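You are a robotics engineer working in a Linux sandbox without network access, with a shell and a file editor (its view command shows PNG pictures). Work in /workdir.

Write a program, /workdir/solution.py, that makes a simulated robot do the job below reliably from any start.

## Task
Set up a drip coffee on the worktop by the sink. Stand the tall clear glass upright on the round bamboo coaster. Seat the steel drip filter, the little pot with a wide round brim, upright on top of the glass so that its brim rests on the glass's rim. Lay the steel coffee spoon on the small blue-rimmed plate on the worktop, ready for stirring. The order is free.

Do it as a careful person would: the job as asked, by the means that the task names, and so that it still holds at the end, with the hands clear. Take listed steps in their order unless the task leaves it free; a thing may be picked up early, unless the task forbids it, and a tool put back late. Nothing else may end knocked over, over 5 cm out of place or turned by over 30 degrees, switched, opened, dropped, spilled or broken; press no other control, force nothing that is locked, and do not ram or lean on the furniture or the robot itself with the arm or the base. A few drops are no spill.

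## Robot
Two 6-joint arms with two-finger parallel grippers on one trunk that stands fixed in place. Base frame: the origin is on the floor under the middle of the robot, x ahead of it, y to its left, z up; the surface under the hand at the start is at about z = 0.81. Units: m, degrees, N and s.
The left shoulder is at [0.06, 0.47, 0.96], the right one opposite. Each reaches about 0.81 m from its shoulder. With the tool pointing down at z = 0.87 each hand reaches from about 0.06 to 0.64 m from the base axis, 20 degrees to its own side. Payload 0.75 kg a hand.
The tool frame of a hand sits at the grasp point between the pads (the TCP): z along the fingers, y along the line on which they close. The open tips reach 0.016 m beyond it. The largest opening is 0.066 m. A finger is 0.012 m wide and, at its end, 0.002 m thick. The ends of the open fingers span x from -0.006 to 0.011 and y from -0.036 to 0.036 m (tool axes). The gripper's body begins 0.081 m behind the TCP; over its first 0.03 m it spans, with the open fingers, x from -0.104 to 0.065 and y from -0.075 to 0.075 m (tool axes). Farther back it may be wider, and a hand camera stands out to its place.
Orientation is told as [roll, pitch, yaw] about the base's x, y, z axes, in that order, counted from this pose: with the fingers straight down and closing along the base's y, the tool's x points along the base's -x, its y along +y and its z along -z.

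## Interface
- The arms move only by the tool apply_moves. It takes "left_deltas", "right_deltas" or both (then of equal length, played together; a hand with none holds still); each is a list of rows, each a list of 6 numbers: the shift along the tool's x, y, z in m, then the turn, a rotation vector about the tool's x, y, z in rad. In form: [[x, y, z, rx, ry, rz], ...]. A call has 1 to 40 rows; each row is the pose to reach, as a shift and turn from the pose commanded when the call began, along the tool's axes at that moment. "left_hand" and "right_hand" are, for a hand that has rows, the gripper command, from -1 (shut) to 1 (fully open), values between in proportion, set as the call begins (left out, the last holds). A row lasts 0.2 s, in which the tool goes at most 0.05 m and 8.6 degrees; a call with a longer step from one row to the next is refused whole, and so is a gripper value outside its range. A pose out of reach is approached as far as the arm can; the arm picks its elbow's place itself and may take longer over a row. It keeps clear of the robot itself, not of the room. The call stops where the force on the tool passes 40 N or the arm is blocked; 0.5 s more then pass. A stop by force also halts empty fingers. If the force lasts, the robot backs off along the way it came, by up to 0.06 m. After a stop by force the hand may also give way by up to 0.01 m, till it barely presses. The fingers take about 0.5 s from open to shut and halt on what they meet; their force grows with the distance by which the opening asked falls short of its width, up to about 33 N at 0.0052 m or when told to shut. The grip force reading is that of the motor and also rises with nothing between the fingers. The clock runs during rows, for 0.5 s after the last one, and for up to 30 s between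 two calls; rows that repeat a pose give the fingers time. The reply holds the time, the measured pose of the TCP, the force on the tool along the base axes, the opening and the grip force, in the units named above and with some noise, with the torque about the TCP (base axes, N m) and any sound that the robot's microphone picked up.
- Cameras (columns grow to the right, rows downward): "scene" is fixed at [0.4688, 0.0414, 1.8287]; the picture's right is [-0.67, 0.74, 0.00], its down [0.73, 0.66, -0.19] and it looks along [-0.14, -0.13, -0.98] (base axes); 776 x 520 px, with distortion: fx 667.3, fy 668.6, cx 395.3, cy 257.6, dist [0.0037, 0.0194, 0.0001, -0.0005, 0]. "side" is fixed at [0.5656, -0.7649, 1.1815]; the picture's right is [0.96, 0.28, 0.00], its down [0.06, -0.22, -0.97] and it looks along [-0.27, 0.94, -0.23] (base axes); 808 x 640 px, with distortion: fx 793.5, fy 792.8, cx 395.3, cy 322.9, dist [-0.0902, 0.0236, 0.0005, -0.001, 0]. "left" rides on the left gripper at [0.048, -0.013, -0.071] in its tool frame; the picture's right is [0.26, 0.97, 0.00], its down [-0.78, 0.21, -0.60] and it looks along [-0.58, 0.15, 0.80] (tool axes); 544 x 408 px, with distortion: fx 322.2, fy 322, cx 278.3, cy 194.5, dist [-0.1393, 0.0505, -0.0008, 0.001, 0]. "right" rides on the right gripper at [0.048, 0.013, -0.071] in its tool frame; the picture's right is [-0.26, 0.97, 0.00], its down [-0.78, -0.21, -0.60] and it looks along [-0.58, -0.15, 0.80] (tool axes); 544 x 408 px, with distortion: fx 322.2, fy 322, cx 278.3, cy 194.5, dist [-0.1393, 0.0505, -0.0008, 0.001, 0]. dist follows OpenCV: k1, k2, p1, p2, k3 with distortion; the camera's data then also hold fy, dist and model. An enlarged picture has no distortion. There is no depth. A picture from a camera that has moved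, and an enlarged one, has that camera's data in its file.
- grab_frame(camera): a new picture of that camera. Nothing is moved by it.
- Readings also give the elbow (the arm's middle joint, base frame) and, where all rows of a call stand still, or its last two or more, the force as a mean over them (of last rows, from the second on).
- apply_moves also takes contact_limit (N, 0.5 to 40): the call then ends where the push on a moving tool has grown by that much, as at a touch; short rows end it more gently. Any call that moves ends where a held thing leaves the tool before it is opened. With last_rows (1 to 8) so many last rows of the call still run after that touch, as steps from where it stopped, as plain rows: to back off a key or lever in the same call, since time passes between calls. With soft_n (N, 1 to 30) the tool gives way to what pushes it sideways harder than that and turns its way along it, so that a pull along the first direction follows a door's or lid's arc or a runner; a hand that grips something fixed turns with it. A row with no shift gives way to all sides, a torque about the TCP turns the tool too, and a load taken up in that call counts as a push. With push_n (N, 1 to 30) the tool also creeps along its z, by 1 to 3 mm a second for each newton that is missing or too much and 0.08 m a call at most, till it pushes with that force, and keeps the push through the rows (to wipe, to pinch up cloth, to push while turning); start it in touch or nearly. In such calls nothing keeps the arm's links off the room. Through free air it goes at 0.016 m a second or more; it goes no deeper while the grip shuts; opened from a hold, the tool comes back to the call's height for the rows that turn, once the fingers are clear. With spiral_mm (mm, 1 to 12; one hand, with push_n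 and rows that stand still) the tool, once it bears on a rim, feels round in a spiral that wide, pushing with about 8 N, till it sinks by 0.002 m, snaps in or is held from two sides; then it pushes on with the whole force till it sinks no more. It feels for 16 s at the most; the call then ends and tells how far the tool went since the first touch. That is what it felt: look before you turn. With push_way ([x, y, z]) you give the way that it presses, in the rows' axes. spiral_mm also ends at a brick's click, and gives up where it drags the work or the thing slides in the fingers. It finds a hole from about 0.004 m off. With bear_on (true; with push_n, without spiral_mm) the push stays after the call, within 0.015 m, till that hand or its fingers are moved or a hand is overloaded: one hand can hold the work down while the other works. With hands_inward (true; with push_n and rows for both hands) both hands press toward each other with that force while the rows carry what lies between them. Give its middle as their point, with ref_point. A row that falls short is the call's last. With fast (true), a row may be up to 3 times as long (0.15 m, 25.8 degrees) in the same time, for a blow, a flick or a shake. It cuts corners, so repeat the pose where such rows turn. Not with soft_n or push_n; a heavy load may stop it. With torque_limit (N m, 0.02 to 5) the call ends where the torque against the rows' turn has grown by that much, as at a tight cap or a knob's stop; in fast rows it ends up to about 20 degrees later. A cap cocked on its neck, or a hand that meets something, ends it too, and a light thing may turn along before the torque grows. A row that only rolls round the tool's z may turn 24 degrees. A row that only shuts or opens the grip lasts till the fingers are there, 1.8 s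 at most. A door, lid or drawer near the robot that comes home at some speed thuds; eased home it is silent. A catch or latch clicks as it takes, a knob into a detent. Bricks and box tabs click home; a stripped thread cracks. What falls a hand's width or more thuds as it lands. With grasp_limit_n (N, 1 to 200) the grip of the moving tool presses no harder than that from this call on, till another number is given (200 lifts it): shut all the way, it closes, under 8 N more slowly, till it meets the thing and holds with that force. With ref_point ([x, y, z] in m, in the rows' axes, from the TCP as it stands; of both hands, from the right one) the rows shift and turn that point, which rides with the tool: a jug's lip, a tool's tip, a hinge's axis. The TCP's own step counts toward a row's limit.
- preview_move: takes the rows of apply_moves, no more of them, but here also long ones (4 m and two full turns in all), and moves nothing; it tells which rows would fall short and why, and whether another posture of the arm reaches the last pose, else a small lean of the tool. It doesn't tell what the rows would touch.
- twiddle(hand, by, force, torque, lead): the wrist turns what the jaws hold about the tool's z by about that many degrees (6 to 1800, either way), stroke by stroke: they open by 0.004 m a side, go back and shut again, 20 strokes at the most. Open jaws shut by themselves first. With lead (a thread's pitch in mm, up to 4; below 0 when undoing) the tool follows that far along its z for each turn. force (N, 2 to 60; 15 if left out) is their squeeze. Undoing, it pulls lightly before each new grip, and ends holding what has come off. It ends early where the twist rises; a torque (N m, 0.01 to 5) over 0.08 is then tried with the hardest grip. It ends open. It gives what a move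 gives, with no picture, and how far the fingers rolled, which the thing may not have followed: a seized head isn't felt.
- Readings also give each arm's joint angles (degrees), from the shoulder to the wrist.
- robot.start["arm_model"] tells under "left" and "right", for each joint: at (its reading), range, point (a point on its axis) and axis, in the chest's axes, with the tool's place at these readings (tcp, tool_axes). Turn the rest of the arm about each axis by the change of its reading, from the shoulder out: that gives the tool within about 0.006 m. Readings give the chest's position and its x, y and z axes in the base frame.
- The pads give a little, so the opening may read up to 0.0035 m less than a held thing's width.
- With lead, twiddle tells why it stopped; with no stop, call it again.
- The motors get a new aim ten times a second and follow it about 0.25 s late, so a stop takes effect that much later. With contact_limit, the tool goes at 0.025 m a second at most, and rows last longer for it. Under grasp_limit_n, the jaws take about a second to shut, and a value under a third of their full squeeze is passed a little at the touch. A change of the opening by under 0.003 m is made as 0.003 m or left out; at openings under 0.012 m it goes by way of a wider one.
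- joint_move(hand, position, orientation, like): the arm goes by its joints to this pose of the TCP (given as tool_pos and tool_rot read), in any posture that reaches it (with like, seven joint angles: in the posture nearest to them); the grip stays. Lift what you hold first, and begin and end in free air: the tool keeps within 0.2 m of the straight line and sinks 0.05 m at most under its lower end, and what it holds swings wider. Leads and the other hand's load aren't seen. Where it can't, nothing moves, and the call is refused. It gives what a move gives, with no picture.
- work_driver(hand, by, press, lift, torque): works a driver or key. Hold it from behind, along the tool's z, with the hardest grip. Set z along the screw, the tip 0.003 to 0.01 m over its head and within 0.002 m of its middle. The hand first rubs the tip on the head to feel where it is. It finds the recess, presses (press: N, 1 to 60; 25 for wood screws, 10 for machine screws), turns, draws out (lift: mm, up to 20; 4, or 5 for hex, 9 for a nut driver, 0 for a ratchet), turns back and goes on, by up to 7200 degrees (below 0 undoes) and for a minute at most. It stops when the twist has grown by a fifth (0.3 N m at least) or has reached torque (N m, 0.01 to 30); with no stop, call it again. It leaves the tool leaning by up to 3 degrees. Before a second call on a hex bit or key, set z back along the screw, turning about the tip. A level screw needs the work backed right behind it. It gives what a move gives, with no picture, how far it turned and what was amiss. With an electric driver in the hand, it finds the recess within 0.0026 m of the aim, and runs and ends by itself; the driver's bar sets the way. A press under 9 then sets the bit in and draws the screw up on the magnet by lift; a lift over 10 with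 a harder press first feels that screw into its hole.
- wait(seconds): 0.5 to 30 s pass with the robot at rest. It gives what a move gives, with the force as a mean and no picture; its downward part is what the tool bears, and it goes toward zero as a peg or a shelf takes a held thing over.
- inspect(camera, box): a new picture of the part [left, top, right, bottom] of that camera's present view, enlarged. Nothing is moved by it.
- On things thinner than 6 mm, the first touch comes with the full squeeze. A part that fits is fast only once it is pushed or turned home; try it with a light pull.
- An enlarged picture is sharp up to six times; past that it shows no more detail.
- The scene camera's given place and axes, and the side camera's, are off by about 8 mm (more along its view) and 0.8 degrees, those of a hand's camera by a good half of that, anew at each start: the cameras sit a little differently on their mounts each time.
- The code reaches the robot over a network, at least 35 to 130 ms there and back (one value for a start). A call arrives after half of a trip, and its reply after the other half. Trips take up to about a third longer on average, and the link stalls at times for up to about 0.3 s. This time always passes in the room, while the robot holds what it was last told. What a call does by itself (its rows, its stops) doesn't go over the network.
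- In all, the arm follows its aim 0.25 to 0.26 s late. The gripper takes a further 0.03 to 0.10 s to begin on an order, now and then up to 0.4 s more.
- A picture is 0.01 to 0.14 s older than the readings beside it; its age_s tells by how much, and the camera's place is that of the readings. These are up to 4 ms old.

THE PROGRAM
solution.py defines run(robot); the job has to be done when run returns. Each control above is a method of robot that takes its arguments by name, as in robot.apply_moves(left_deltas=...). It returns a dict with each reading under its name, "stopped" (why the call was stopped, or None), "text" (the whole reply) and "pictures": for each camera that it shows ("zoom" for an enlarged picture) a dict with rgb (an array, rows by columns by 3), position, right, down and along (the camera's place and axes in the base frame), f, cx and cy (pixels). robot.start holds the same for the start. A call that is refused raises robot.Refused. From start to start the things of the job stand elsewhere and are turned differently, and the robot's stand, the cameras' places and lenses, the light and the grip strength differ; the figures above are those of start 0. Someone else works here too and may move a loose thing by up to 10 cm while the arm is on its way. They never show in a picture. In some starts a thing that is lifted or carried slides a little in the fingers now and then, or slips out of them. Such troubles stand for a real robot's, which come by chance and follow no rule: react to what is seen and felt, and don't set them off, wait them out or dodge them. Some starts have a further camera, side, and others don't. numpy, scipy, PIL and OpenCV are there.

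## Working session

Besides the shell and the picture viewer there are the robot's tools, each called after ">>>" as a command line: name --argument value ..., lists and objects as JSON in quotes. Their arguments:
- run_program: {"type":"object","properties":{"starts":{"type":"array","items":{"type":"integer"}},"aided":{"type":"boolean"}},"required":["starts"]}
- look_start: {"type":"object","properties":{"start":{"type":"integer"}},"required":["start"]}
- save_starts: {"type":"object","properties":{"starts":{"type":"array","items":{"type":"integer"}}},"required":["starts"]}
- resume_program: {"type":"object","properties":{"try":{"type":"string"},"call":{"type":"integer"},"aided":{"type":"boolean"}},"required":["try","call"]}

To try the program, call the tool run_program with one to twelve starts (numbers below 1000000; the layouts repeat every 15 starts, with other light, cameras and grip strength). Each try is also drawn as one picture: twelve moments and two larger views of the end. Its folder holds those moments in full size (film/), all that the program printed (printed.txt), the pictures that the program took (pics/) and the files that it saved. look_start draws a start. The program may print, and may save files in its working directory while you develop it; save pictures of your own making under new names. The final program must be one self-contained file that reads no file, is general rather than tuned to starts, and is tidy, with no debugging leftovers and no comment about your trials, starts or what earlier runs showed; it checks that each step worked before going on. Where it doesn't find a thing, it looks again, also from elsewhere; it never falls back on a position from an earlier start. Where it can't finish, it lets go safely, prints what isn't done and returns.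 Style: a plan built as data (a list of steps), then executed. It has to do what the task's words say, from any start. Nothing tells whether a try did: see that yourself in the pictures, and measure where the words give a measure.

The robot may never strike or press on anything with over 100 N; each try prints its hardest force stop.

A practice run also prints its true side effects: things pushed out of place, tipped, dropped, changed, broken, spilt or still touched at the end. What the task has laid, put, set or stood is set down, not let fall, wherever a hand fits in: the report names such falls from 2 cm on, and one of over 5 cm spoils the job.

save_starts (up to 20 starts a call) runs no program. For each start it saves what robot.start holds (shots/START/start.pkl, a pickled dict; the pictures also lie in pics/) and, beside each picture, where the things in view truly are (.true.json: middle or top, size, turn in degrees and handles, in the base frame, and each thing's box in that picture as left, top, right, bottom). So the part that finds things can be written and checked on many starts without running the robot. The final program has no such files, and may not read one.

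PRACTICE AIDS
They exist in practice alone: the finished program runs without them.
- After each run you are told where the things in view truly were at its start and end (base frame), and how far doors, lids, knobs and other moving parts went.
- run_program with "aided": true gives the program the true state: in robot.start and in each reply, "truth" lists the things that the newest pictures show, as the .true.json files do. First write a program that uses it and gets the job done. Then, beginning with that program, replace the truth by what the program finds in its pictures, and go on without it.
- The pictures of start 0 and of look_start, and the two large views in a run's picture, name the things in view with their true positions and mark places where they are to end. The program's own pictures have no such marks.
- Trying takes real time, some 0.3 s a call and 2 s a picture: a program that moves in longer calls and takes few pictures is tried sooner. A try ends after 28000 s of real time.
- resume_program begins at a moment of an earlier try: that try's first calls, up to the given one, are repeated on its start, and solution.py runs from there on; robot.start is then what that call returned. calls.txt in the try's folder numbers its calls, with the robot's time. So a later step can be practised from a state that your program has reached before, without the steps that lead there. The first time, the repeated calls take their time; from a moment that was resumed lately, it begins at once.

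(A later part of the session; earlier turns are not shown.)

View /workdir/v/c.jpg

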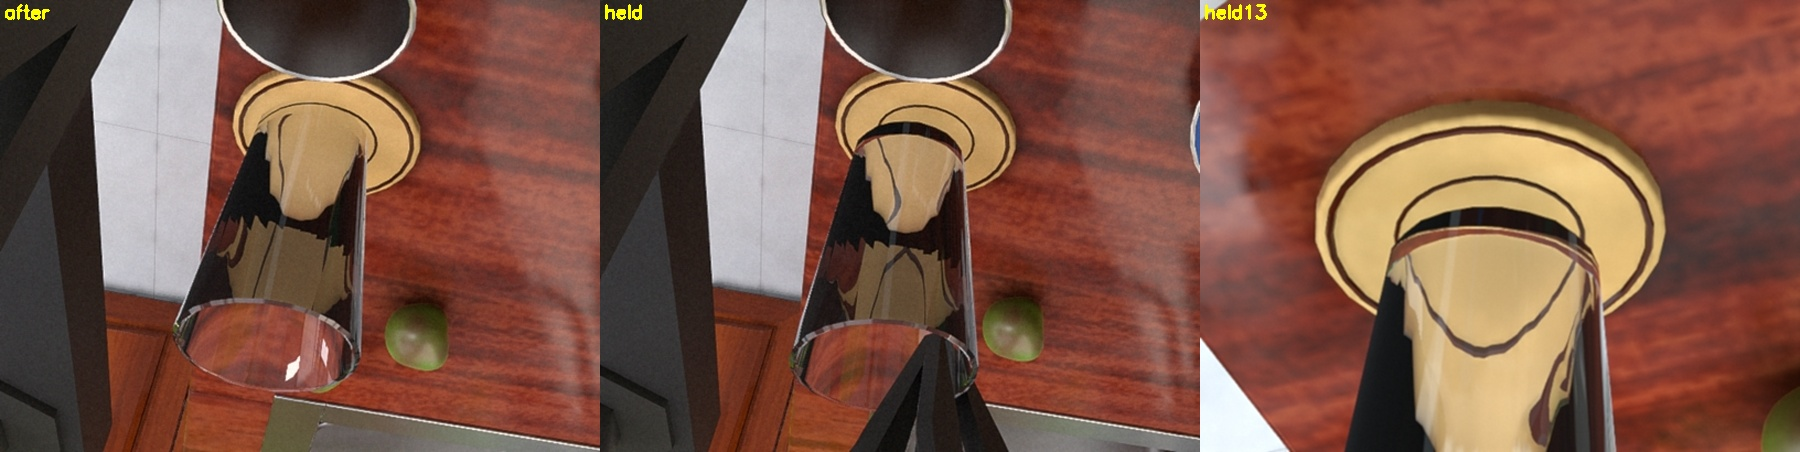

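```bash
cd /workdir; wc -l src/*; cat src/build.sh; cat src/p1_vision.py
```

```text
    2 src/build.sh
   69 src/dev_tail.py
  434 src/p1_vision.py
  206 src/p2_arm.py
  249 src/p3_draft.py.txt
  409 src/p3_job.py
 1369 total
#!/bin/sh
cd /workdir/src; cat p1_vision.py p2_arm.py p3_job.py dev_tail.py > ../solution.py; cp ../solution.py ../dev/sol.py
"""Set up a drip coffee: glass on the coaster, spoon on the plate, filter on the glass.

The scene camera finds the things and maps the grain of the worktop. The hand cameras
find their own true pose on that map, and the pose of what the fingers hold, so that the
errors of the arm's readings drop out. All poses are 4 x 4 matrices; units are m and rad.
"""
import copy
import itertools
from collections import namedtuple

import cv2
import numpy as np
from scipy.optimize import least_squares
from scipy.spatial.transform import Rotation

Step = namedtuple("Step", "thing onto")
PLAN = [Step("glass", "coaster"), Step("spoon", "plate"), Step("filter", "glass")]

TOP = 0.81
AREA = np.array([[0.22, -0.45], [0.78, 0.55]])
DEG = np.pi / 180


class Setback(Exception):
    """A step did not go as planned and has to begin anew."""


# ---------------------------------------------------------------- geometry

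def frame(position=(0, 0, 0), turn=(0, 0, 0)):
    """Pose(s) from position(s) and rotation vector(s)."""
    position, turn = np.broadcast_arrays(np.asarray(position, float), np.asarray(turn, float))
    pose = np.zeros(position.shape[:-1] + (4, 4))
    pose[..., :3, :3] = Rotation.from_rotvec(turn.reshape(-1, 3).copy()).as_matrix().reshape(turn.shape + (3,))
    pose[..., :3, 3] = position
    pose[..., 3, 3] = 1
    return pose


def apply(pose, points):
    return points @ np.swapaxes(pose[..., :3, :3], -1, -2) + pose[..., None, :3, 3]


def turn_of(pose):
    return Rotation.from_matrix(pose[:3, :3]).as_rotvec()


def yaw_of(pose):
    return np.arctan2(pose[1, 0], pose[0, 0])


def lean_of(pose):
    return np.arccos(np.clip(pose[2, 2], -1, 1))


def gap(a, b):
    """Horizontal distance of two poses."""
    return np.linalg.norm(a[:2, 3] - b[:2, 3])


def facing(eye, aim):
    """The pose of a hand camera at `eye` that looks at `aim`."""
    along = (aim - eye) / np.linalg.norm(aim - eye)
    right = np.array([-along[1], along[0], 0]) / np.hypot(*along[:2])
    pose = frame(eye)
    pose[:3, :3] = np.column_stack([right, np.cross(along, right), along])
    return pose


def circle(radius, z, count=48):
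    angle = np.linspace(0, 2 * np.pi, count, endpoint=False)
    return np.c_[radius * np.cos(angle), radius * np.sin(angle), np.full(count, z)]


def ring(radius, z, count=48):
    """Points of a level circle, each with its tangent."""
    points = circle(radius, z, count)
    return np.c_[points, -points[:, 1] / radius, points[:, 0] / radius, np.zeros(count)]


def line(a, b, count):
    """Points of a straight edge, each with its tangent."""
    a, b = np.array(a, float), np.array(b, float)
    return np.c_[np.linspace(a, b, count), np.tile((b - a) / np.linalg.norm(b - a), (count, 1))]


# ---------------------------------------------------------------- shapes

class Round:
    """A turned thing, with its origin in the middle of its foot."""

    def __init__(self, radius, height, rings, wall=None, opaque=False):
        self.radius, self.height, self.rings, self.wall, self.opaque = radius, height, rings, wall, opaque

    def wall_radius(self, z):
        (r0, z0), (r1, z1) = self.wall
        return r0 + (r1 - r0) * (z - z0) / (z1 - z0)

    def outline(self, eye):
        """The edges that a camera at `eye` sees, as points with tangents."""
        edges = np.vstack([ring(*r) for r in self.rings])
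        if self.wall is None:
            return edges
        (r0, z0), (r1, z1) = self.wall
        if self.opaque:
            edges = edges[(edges[:, 2] >= z1) | ~self.hides(eye, edges[:, :3])]
        side = self.wall_radius(eye[2]) / max(np.hypot(*eye[:2]), 1e-6)
        if side < 0.9:
            for angle in np.arctan2(eye[1], eye[0]) + np.array([-1, 1]) * np.arccos(side):
                way = np.array([np.cos(angle), np.sin(angle)])
                edges = np.vstack([edges, line([*r0 * way, z0], [*r1 * way, z1], 18)[2:-1]])
        return edges

    def hides(self, eye, points, margin=0.0):
        """Which points lie behind the wall, seen from `eye`."""
        z = np.linspace(self.wall[0][1], self.wall[1][1], 16)
        share = (z - points[:, 2:]) / (eye[2] - points[:, 2:])
        crossing = points[:, None, :2] + share[..., None] * (eye[:2] - points[:, None, :2])
        return ((np.linalg.norm(crossing, axis=2) < self.wall_radius(z) + margin) & (share > 0)).any(1)


class Spoon:
    """An arched flat handle and an oval bowl; the origin lies under the middle, x runs to the bowl."""

    radius, height = 0.075, 0.01
    handle = np.array([[-0.075, 0.0035, 0.002], [-0.053, 0.0044, 0.006],
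                       [0.028, 0.0023, 0.010], [0.044, 0.0022, 0.006]])

    def outline(self, eye):
        bowl = ring(1.0, 0.0, 20) * [0.015, 0.011, 1, 1, 0.73, 1] + [0.06, 0, 0.0055, 0, 0, 0]
        edges = [bowl, line(self.handle[0] * [1, -0.5, 1], self.handle[0] * [1, 0.5, 1], 4)]
        for side in ([1, 1, 1], [1, -1, 1]):
            for a, b, count in zip(self.handle, self.handle[1:], (5, 14, 4)):
                edges.append(line(a * side, b * side, count))
        return np.vstack(edges)


class Fingers:
    """The two wedge-shaped fingers in the tool frame, at a given opening."""

    tip = np.array([0.003, 0, 0.016])

    def __init__(self, opening):
        self.half = opening / 2

    def corners(self, back, side):
        """Corners of a finger's cross-section `back` behind its tip."""
        inner, outer = self.half + 0.093 * back, self.half + 0.002 + 0.417 * back
        near, far = 0.008 + 0.208 * back, -0.0017 - 0.353 * back
        return np.array([[x, side * y, 0.016 - back] for x in (near, far) for y in (outer, inner)])

    def outline(self, eye):
        edges = []
        for side in (-1, 1):
            tip, root = self.corners(0, side), self.corners(0.028, side)
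            edges += [line(tip[0], root[0], 14), line(tip[3], root[3], 14), line(tip[1], tip[3], 8)]
        return np.vstack(edges)


SHAPES = {
    "plate": Round(0.08, 0.023, [(0.0797, 0.022), (0.0775, 0.022), (0.074, 0.021)]),
    "coaster": Round(0.047, 0.006, [(0.0467, 0.005), (0.044, 0.006), (0.0417, 0.006), (0.025, 0.006)]),
    "filter": Round(0.046, 0.066, [(0.0338, 0.066), (0.0318, 0.066), (0.0457, 0.006)],
                    wall=[(0.030, 0.006), (0.0338, 0.066)], opaque=True),
    "glass": Round(0.0375, 0.115, [(0.0373, 0.1145), (0.0362, 0.115), (0.035, 0.1145)],
                   wall=[(0.027, 0.0), (0.0375, 0.115)]),
    "spoon": Spoon(),
}
SEAT = {"glass": 0.006, "filter": 0.1105, "spoon": 0.02}


# ---------------------------------------------------------------- pictures

def is_wood(rgb):
    r, g, b = np.moveaxis(rgb, -1, 0)
    return (r > 1.15 * g) & (r > 1.2 * b) & (r > 40) & (g - b < 0.6 * (r - b) + 4)


def is_pale(rgb):
    return (rgb.min(-1) > 0.7 * rgb.max(-1)) & (rgb.max(-1) > 90)


def is_yellow(rgb):
    r, g, b = np.moveaxis(rgb, -1, 0)
    return (r > 100) & (g > 0.65 * r) & (g < 1.05 * r) & (g - b > 0.12 * r)


class View:
    """A picture with the pose of its camera."""

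    def __init__(self, picture):
        self.rgb = picture["rgb"].astype(np.float32)
        u, _, v = np.linalg.svd(np.array([picture["right"], picture["down"], picture["along"]], float).T)
        self.pose = frame(picture["position"])
        self.pose[:3, :3] = u @ v
        self.focal = np.array([picture["f"], picture.get("fy", picture["f"])], float)
        self.centre = np.array([picture["cx"], picture["cy"]], float)
        self.dist = np.array(picture.get("dist", np.zeros(5)), float)
        self.clear = np.ones(self.rgb.shape[:2], np.float32)
        self.edge_maps = {}

    def placed(self, pose):
        view = copy.copy(self)
        view.pose = pose
        return view

    def project(self, points):
        local = (points - self.pose[:3, 3]) @ self.pose[:3, :3]
        depth = np.maximum(local[..., 2], np.hypot(local[..., 0], local[..., 1]) / 3 + 1e-6)
        x, y = local[..., 0] / depth, local[..., 1] / depth
        k1, k2, p1, p2, k3 = self.dist
        r2 = x * x + y * y
        gain = 1 + r2 * (k1 + r2 * (k2 + r2 * k3))
        bent = [x * gain + 2 * p1 * x * y + p2 * (r2 + 2 * x * x), y * gain + 2 * p2 * x * y + p1 * (r2 + 2 * y * y)]
        return np.stack(bent, -1) * self.focal + self.centre

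    def sample(self, image, points):
        """Values of an image at a 2-D array of points in space; zero outside of it."""
        return cv2.remap(image, self.project(points).astype(np.float32), None, cv2.INTER_LINEAR)

    def cover(self, points, margin=7):
        """Leave out the part of the picture that these points span."""
        hull = cv2.convexHull(np.round(self.project(points)).astype(np.int32))
        self.clear, self.edge_maps = self.clear.copy(), {}
        cv2.fillConvexPoly(self.clear, hull, 0)
        cv2.polylines(self.clear, [hull], True, 0, margin)

    def contour(self, name, pose):
        return apply(pose, SHAPES[name].outline(self.eye(pose))[:, :3])

    def without(self, things):
        """The view with some things left out."""
        view = copy.copy(self)
        for name, pose in things.items():
            view.cover(self.contour(name, pose))
        return view

    def edges(self, blur):
        """Per pixel, the direction of the edge (as a doubled angle) times its distinctness."""
        if blur not in self.edge_maps:
            if blur:
                self.edge_maps[blur] = cv2.GaussianBlur(self.edges(0), (0, 0), blur)
            else:
                smooth = cv2.GaussianBlur(self.rgb, (0, 0), 0.8)
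                gx, gy = cv2.Sobel(smooth, -1, 1, 0) / 8, cv2.Sobel(smooth, -1, 0, 1) / 8
                power = (gx * gx + gy * gy).sum(2) + 1e-6
                weight = self.clear / (power + 12 * np.sqrt(power))
                self.edge_maps[0] = np.dstack([(gx * gx - gy * gy).sum(2) * weight, (2 * gx * gy).sum(2) * weight])
        return self.edge_maps[blur]

    def eye(self, pose):
        """The camera's place in the frame of a thing."""
        return (np.linalg.inv(pose) @ self.pose)[:3, 3]

    def visible(self, shape, pose):
        """The shape's edges that lie in the clear part of the picture, and their share of all."""
        edges = shape.outline(self.eye(pose))
        seen = self.sample(self.clear, apply(pose, edges[:, :3])[None])[0] > 0.5
        return edges[seen], seen.mean()

    def agreement(self, edges, poses, blur=0):
        """How well the edges match the picture (-1 to 1) at each of some poses of like direction."""
        points = apply(poses[0], edges[:, :3])
        along = self.project(points + 1e-4 * edges[:, 3:] @ poses[0, :3, :3].T) - self.project(points)
        angle = 2 * np.arctan2(along[:, 1], along[:, 0])
        across = -np.c_[np.cos(angle), np.sin(angle)]
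        parts = np.array_split(poses, len(poses) // 8000 + 1)
        return np.concatenate([(self.sample(self.edges(blur), apply(part, edges[:, :3])) * across).sum(2).mean(1)
                               for part in parts])

    def fit(self, shape, pose, spread, pivot=(0, 0, 0), draws=400):
        """The pose near `pose` at which the shape's edges match best, and how well they do.

        `spread` is how far to search: along, then about, the thing's axes at `pivot`.
        Of poses that match alike, the nearer one wins.
        """
        random = np.random.default_rng(0)
        base, back = pose @ frame(pivot), frame(-np.asarray(pivot, float))
        mean, cover = np.zeros(6), np.diag(np.square(spread))
        for _ in range(14):
            steps = np.vstack([mean, random.multivariate_normal(mean, cover, draws, method="eigh")])
            poses = base @ frame(steps[:, :3], steps[:, 3:]) @ back
            edges, share = self.visible(shape, poses[0])
            if share < 0.15:
                return pose, 0.0
            scatter = np.median(self.project(apply(poses[:40], edges[::5, :3])).std(0))
            blur = max(b for b in (0, 1, 2, 4, 8) if b <= scatter / 2.5)
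            doubt = 0.003 * np.square(steps / (np.array(spread) + 1e-6)).sum(1)
            best = steps[np.argsort(doubt - self.agreement(edges, poses, blur))[:draws // 16]]
            cover = 0.8 * np.cov(best.T) + 0.2 * cover
            mean = best.mean(0)
        pose = base @ frame(mean[:3], mean[3:]) @ back
        return pose, self.agreement(edges, pose[None])[0]

    def fit_standing(self, name, pose, reach):
        """As `fit`, for a thing that stands level at a known height."""
        return self.fit(SHAPES[name], pose, [reach, reach, 0, 0, 0, 12 * reach if name == "spoon" else 0], draws=240)

    def colours(self, pose, radius, z):
        return self.sample(self.rgb, apply(pose, circle(radius, z))[None])[0]


def grid(cell, z=TOP):
    """Points over the working area, rows along x and columns along y."""
    x, y = np.meshgrid(*(np.arange(low, high - 1e-9, cell) for low, high in AREA.T), indexing="ij")
    return np.dstack([x, y, np.full_like(x, z)])


def likeness(view, name, pose):
    """How well the colours at a pose suit the thing, from 0 to 1."""
    if name == "coaster":
        return is_yellow(view.colours(pose, 0.038, 0.006)).mean()
    if name == "plate":
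        band, inside = view.colours(pose, 0.0757, 0.0215), view.colours(pose, 0.064, 0.015)
        blueness = np.diff(band[:, [0, 2]]) - np.diff(inside[:, [0, 2]])
        return is_pale(inside).mean() * (blueness > 8).mean()
    if name == "filter":
        brim, inside = view.colours(pose, 0.041, 0.006), view.colours(pose, 0.02, 0.066)
        return min(1, 2 * is_pale(brim).mean()) * min(1, 4 * (inside.max(1) < 150).mean())
    if name == "glass":
        inside, outside = (view.colours(pose, radius, 0.115) for radius in (0.031, 0.043))
        dim = (inside.max(1) < 140) & (inside[:, 1] < inside[:, 0] + 15)
        return min(1, 1.5 * (dim & (inside[:, 0] < outside[:, 0])).mean())
    along = np.linspace([-0.07, 0, 0.005], [0.07, 0, 0.008], 30)
    steel, left, right = (view.sample(view.rgb, apply(pose, along + [0, y, 0])[None])[0] for y in (0, 0.016, -0.016))
    tint = [(c[:, 1] + 5) / (c[:, 0] + 5) for c in (steel, left, right)]
    return (tint[0] > np.minimum(tint[1], tint[2]) + 0.08).mean()


def candidates(view, name, places, blur=1, count=8):
    """Rough poses of a thing at some of the given places, the likeliest first."""
    shape, found = SHAPES[name], []
    yaws = np.arange(0, 360, 4) * DEG if name == "spoon" else [0.0]
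    edges = shape.outline(None)[::2] if name == "spoon" else ring(*shape.rings[0], 32)
    for yaw in yaws:
        poses = np.tile(frame(turn=(0, 0, yaw)), (len(places) + 1, 1, 1))
        poses[:, :3, 3] = np.vstack([places.mean(0), places])
        scores = view.agreement(edges, poses, blur)
        found += [(scores[i], poses[i]) for i in np.argsort(-scores)[:max(3, 600 // len(yaws))]]
    kept = []
    for _, pose in sorted(found, key=lambda item: -item[0]):
        if len(kept) < count and all(gap(pose, other) > 0.012 or pose[:3, 0] @ other[:3, 0] < 0.9 for other in kept):
            kept.append(pose)
    return kept


def find(view, name):
    """The best pose of a thing anywhere on the worktop, with a measure of confidence."""
    places = grid(0.003).reshape(-1, 3)
    if name == "spoon":
        flat = view.sample(view.rgb, grid(0.001, TOP + 0.006))
        tint = np.minimum((flat[..., 1] + 5) / (flat[..., 0] + 5), 1)
        ridge = cv2.morphologyEx(cv2.GaussianBlur(tint, (0, 0), 1.2), cv2.MORPH_TOPHAT, np.ones((13, 13)))
        places = grid(0.002).reshape(-1, 3)[np.argsort(-ridge[::2, ::2].ravel())[:900]]
    fits = [view.fit_standing(name, rough, 0.003) for rough in candidates(view, name, places)]
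    return max(((pose, score * likeness(view, name, pose)) for pose, score in fits), key=lambda fit: fit[1])


def find_near(view, name, pose, reach):
    """The best pose of a thing within reach of a pose, and how well its edges match."""
    steps = np.arange(-reach, reach, 0.002)
    places = pose[:3, 3] + [[x, y, 0] for x, y in itertools.product(steps, steps)]
    return max((view.fit_standing(name, rough, 0.002) for rough in candidates(view, name, places, 2, 5)),
               key=lambda fit: fit[1])


class Grain:
    """A map of the worktop's wood grain, on which a hand camera finds its own pose."""

    CELL, PATCH = 0.001, 14

    def __init__(self):
        self.points = grid(self.CELL)
        self.map = np.zeros(self.points.shape[:2], np.float32)

    def pattern(self, view):
        """The view's fine grain, laid flat, and where it shows wood."""
        flat = view.sample(view.rgb, self.points)
        wood = is_wood(cv2.GaussianBlur(flat, (0, 0), 1)) & (view.sample(view.clear, self.points) > 0.99)
        wood = cv2.erode(wood.astype(np.float32), np.ones((5, 5)))

        def smooth(image, across, along):
            weight = cv2.GaussianBlur(wood, (0, 0), sigmaX=across, sigmaY=along) + 1e-4
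            return cv2.GaussianBlur(image * wood, (0, 0), sigmaX=across, sigmaY=along) / weight

        grey = flat @ np.array([0.5, 0.4, 0.1], np.float32)
        detail = smooth(grey, 0.8, 0.8) - smooth(grey, 3, 3)
        detail -= 0.8 * smooth(detail, 0.3, 5)
        return np.clip(detail / np.sqrt(smooth(detail * detail, 6, 6) + 0.05), -2, 2) * wood, wood

    def learn(self, view):
        pattern, wood = self.pattern(view)
        self.map = np.where(wood > 0, pattern, self.map)

    def matches(self, view, search):
        """Points where patches of the view seem to lie, and where the map has them."""
        pattern, wood = self.pattern(view)
        half, (rows, columns) = self.PATCH, pattern.shape
        pairs = []
        for i, j in itertools.product(range(half, rows - half, half), range(half, columns - half, half)):
            window = np.s_[i - half:i + half + 1, j - half:j + half + 1]
            if wood[window].mean() < 0.7:
                continue
            top, left = max(0, i - half - search), max(0, j - half - search)
            region = self.map[top:i + half + search + 1, left:j + half + search + 1]
            match = cv2.matchTemplate(region, pattern[window], cv2.TM_CCORR)
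            _, peak, _, (b, a) = cv2.minMaxLoc(match)
            inside = 0 < a < match.shape[0] - 1 and 0 < b < match.shape[1] - 1
            if inside and peak > 0.25 * np.square(pattern[window]).sum():
                fine = [(p - r) / (2 * (p - 2 * q + r) - 1e-9) for p, q, r in (match[a - 1:a + 2, b], match[a, b - 1:b + 2])]
                pairs.append([self.points[i, j], self.points[top + a + half, left + b + half] + self.CELL * np.r_[fine, 0]])
        return np.array(pairs).reshape(-1, 2, 3)

    def locate(self, view):
        """The view at its true pose, or None where it shows too little known wood."""
        for search, tolerance in ((45, 0.008), (6, 0.004)):
            pairs = self.matches(view, search)
            if len(pairs) < 15:
                return None
            seen, mapped = apply(np.linalg.inv(view.pose), pairs[:, 0]), pairs[:, 1].copy()
            rays = seen[:, :2] / seen[:, 2:]
            found, _, _, agreeing = cv2.solvePnPRansac(mapped, rays, np.eye(3), None, iterationsCount=1500,
                                                       reprojectionError=tolerance, flags=cv2.SOLVEPNP_AP3P)
            if not found or len(agreeing) < 12:
                return None
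            rays, mapped = rays[agreeing[:, 0]], mapped[agreeing[:, 0]]

            def misfit(step):
                local = apply(np.linalg.inv(view.pose @ frame(step[:3], step[3:])), mapped)
                return (local[:, :2] / local[:, 2:] - rays).ravel()

            step = least_squares(misfit, np.zeros(6), loss="soft_l1", f_scale=0.0015, x_scale=0.01).x
            view = view.placed(view.pose @ frame(step[:3], step[3:]))
        return view
```

```bash
cd /workdir; cat src/p2_arm.py
```

```text
# ---------------------------------------------------------------- arms

DOWN = frame(turn=(0, np.pi, 0))
WIDE = 0.066


def about(axis, angles):
    return frame(turn=np.multiply.outer(angles, np.eye(3)["xyz".index(axis)]))


def lifted(pose, height):
    return frame((0, 0, height)) @ pose


def backed(tool, distance):
    return tool @ frame((0, 0, -distance))


def between(a, b, spacing=0.015):
    """Poses along the straight way from a to b, without a."""
    shift, turn = b[:3, 3] - a[:3, 3], turn_of(b @ np.linalg.inv(a))
    count = int(max(np.linalg.norm(shift) / spacing, np.linalg.norm(turn) / 0.1)) + 1
    share = np.arange(1, count + 1)[:, None] / count
    poses = frame(turn=share * turn) @ a
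    poses[:, :3, 3] = a[:3, 3] + share * shift
    return list(poses)


class Arm:
    """One arm: its kinematics, its friction, and how its readings differ from the truth."""

    def __init__(self, robot, side):
        self.robot, self.side, self.reply = robot, side, robot.start
        model = robot.start["arm_model"][side]
        shoulder, elbow, wrist = np.array(model["point"])[[1, 3, 5]]
        self.shoulder = shoulder + robot.start["chest position"]
        self.upper, self.fore = np.linalg.norm(elbow - shoulder), np.linalg.norm(wrist - elbow)
        self.hand = np.linalg.norm(np.array(model["tcp"]) - wrist)
        self.outward = np.sign(shoulder[1])
        self.shift, self.twist = np.zeros(3), frame()
        self.way, self.offset, self.stiction = np.zeros(6), np.zeros(6), np.zeros(6)
        self.command = self.command_for(self.joints(self.read()))
        self.mount = np.linalg.inv(self.read()) @ View(robot.start["pictures"][side]).pose
        self.mounted = False
        self.home = frame((0.29, 0.54 * self.outward, 1.09)) @ DOWN

    def read(self):
        turn = Rotation.from_euler("xyz", self.reply[self.side + "_tool_rot"], degrees=True).as_rotvec()
        return frame(self.reply[self.side + "_tool_pos"], turn) @ DOWN

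    def opening(self):
        return self.reply[self.side + "_opening"]

    def tool(self):
        """Where the tool truly is."""
        pose = self.twist @ self.read()
        pose[:3, 3] = self.read()[:3, 3] + self.shift
        return pose

    def as_read(self, poses):
        readings = self.twist.T @ poses
        readings[..., :3, 3] = poses[..., :3, 3] - self.shift
        return readings

    def wrist(self, poses):
        return poses[..., :3, 3] - self.hand * poses[..., :3, 2] - self.shoulder

    def slack(self, poses):
        """How much farther than to these true poses the arm could stretch."""
        return self.upper + self.fore - 0.005 - np.linalg.norm(self.wrist(self.as_read(poses)), axis=-1)

    def joints(self, poses, slack=0.0):
        """Joint angles for poses as read; what leaves less slack is drawn in level toward the shoulder."""
        x, y, z = np.moveaxis(self.wrist(poses), -1, 0)
        longest = self.upper + self.fore - 0.005 - slack
        out = np.minimum(np.hypot(x, y), np.sqrt(np.maximum(longest ** 2 - z * z, 0)))
        elbow = np.arccos(np.clip((out * out + z * z - self.upper ** 2 - self.fore ** 2)
                                  / (2 * self.upper * self.fore), -1, 1))
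        pitch = np.arctan2(out, z) - np.arctan2(self.fore * np.sin(elbow), self.upper + self.fore * np.cos(elbow))
        swing = np.arctan2(y, x)
        rest = np.swapaxes(about("z", swing) @ about("y", pitch + elbow), -1, -2) @ poses
        return np.stack([swing, pitch, elbow, np.arctan2(rest[..., 1, 2], rest[..., 0, 2]),
                         np.arccos(np.clip(rest[..., 2, 2], -1, 1)), np.arctan2(rest[..., 2, 1], -rest[..., 2, 0])], -1)

    def pose_at(self, joints):
        pose = frame(self.shoulder)
        for axis, angle, length in zip("zyyzyz", np.moveaxis(joints, -1, 0), (0, self.upper, self.fore, 0, 0, self.hand)):
            pose = pose @ about(axis, angle) @ frame((0, 0, length))
        return pose

    def skeleton(self, poses):
        """Points along the arm from the tool to the elbow."""
        swing, pitch = np.moveaxis(self.joints(poses)[..., :2], -1, 0)
        elbow = self.shoulder + self.upper * (about("z", swing) @ about("y", pitch))[..., :3, 2]
        tool, wrist = poses[..., :3, 3], self.shoulder + self.wrist(poses)
        return np.stack([tool, (tool + wrist) / 2, wrist, (wrist + elbow) / 2, elbow], -2)

    def strain(self, poses):
        """A cost that grows toward the ends of the arm's reach and of its joints' ranges.

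        Near full stretch the joints' friction reads as a large force, which would stop the arm.
        """
        slack, joints = self.slack(poses), self.joints(self.as_read(poses)) / DEG
        cost = (np.maximum(0.075 - slack, 0) / 0.025) ** 2 + (np.maximum(slack - 0.36, 0) / 0.04) ** 2
        cost += 0.4 * (joints[..., 3] / 60) ** 2 + 0.3 * (joints[..., 5] / 90) ** 2
        free = (slack > 0) & (np.abs(joints[..., 3]) < 100) & (np.abs(joints[..., 5]) < 160)
        return np.where(free & (joints[..., 4] > 15) & (joints[..., 4] < 120), cost, np.inf)

    def command_for(self, joints):
        """The pose to command so that the joints, against their sag and friction, come to these angles."""
        lever = self.upper * np.sin(joints[1]) + self.fore * np.sin(joints[1] + joints[2])
        sag = np.array([0, 3.5 * lever - 0.3, 0.35, 0, 0.15, 0]) * DEG + self.offset
        friction = np.array([0.16, 1.4 * lever + 0.35, 0.5, 0.12, 0.2, 0.14]) * DEG + self.stiction
        return self.pose_at(joints - sag + self.way * friction)

    def send(self, commands, **options):
        """Play commanded poses as rows; a stop ends the step."""
        for first in range(0, len(commands), 40):
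            part = commands[first:first + 40]
            steps = np.linalg.inv(self.command) @ np.array(part)
            rows = [[*map(float, step[:3, 3]), *map(float, turn_of(step))] for step in steps]
            self.reply = self.robot.apply_moves(**{self.side + "_deltas": rows}, **options)
            self.command = part[-1]
            if self.reply["stopped"]:
                self.way, self.offset, self.command = np.zeros(6), np.zeros(6), self.read()
                raise Setback(f"the {self.side} arm {self.reply['stopped']}")

    def glide(self, poses, pace=0.03, touching=False, opening=None):
        """Go through true poses, leading each joint by its friction; `pace` is the length of a row."""
        knots = self.joints(np.array([self.read(), *self.as_read(np.array(poses))]))
        fine = np.vstack([knots[:1]] + [np.linspace(a, b, 9)[1:] for a, b in zip(knots, knots[1:])])
        shifts = np.linalg.norm(np.diff(self.pose_at(fine)[:, :3, 3], axis=0), axis=1)
        effort = np.cumsum(np.r_[0, np.maximum(shifts, 0.25 * np.abs(np.diff(fine, axis=0)).max(1))]) / pace
        count = int(1.3 * effort[-1]) + 1
        share = np.arange(1, count + 1) / count
        eased = share - 0.7 * np.sin(2 * np.pi * share) / (2 * np.pi)
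        path = np.column_stack([np.interp(eased * effort[-1], effort, column) for column in fine.T])
        commands, reached, former_way = [self.command], knots[0], self.way
        for joints in path:
            moving = np.abs(joints - reached) > 0.06 * DEG
            self.way, reached = np.where(moving, np.sign(joints - reached), self.way), np.where(moving, joints, reached)
            commands += between(commands[-1], self.command_for(reached), 0.048)
        options = {} if opening is None else {self.side + "_hand": 2 * opening / WIDE - 1}
        self.send(commands[1:] + commands[-1:], **options)
        if not touching:
            self.learn(self.joints(self.read()) - reached, former_way, np.ptp(knots, axis=0).max() < 10 * DEG)

    def learn(self, error, former_way, near):
        """Put a joint's error down to its sag or, where it turned back on a short way, half to its friction."""
        turned_back = near * (self.way * former_way < 0)
        self.offset += 0.8 * error * (1 - turned_back / 2)
        self.stiction = np.clip(self.stiction - 0.4 * error * turned_back * self.way, -0.4 * DEG, 0.6 * DEG)

    def go_straight(self, pose, pace=0.015, touching=False):
        self.glide(between(self.tool(), pose), pace, touching)

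    def miss(self, pose):
        return np.linalg.norm(self.tool()[:3, 3] - pose[:3, 3])

    def settle(self, pose, tolerance=0.001):
        """Close in on a true pose in free air."""
        for _ in range(4):
            if self.miss(pose) < tolerance and np.linalg.norm(turn_of(self.tool() @ np.linalg.inv(pose))) < 1.2 * DEG:
                break
            self.go_straight(pose)

    def grip(self, opening):
        self.send([self.command] * 5, **{self.side + "_hand": 2 * opening / WIDE - 1})

    def travel(self, pose, height, opening=None):
        """Go to a pose with the empty hand, by way of a safe height."""
        def raised(low):
            high = lifted(low, max(0, height - low[2, 3]))
            return self.pose_at(self.joints(high, min(0.045, self.slack(low))))
        self.glide([raised(self.tool()), raised(pose), pose], opening=opening)

    def fit_mount(self, view):
        """Find how the camera sits on the hand from where it sees the fingers."""
        view, fingers = view.placed(self.mount), Fingers(self.opening())
        pose, _ = view.fit(fingers, frame(), [0.004, 0.004, 0.005, 0, 0, 0], draws=1600)
        pose, score = view.fit(fingers, pose, [0.0007, 0.0007, 0.0015, 0, 0, 0.008])
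        if score > 0.5 and np.linalg.norm(pose[:3, 3]) < 0.02:
            self.mount, self.mounted = np.linalg.inv(pose) @ self.mount, True

    def hide_fingers(self, view):
        for side in (-1, 1):
            corners = np.vstack([Fingers(self.opening()).corners(back, side) for back in np.linspace(0, 0.07, 8)])
            view.cover(apply(self.tool(), corners))

    def look(self, grain):
        """A picture of the hand's camera; where it shows the wood, the hand's true pose is updated."""
        view = View(self.robot.grab_frame(camera=self.side)["pictures"][self.side])
        if not self.mounted:
            self.fit_mount(view)
        view = view.placed(self.tool() @ self.mount)
        self.hide_fingers(view)
        located = grain.locate(view)
        if located is not None:
            tool = located.pose @ np.linalg.inv(self.mount)
            shift, twist = tool[:3, 3] - self.read()[:3, 3], turn_of(tool @ np.linalg.inv(self.read()))
            if np.linalg.norm(shift) < 0.06 and np.linalg.norm(twist) < 14 * DEG:
                self.shift, self.twist = shift, frame(turn=twist)
                return located
        return view
```

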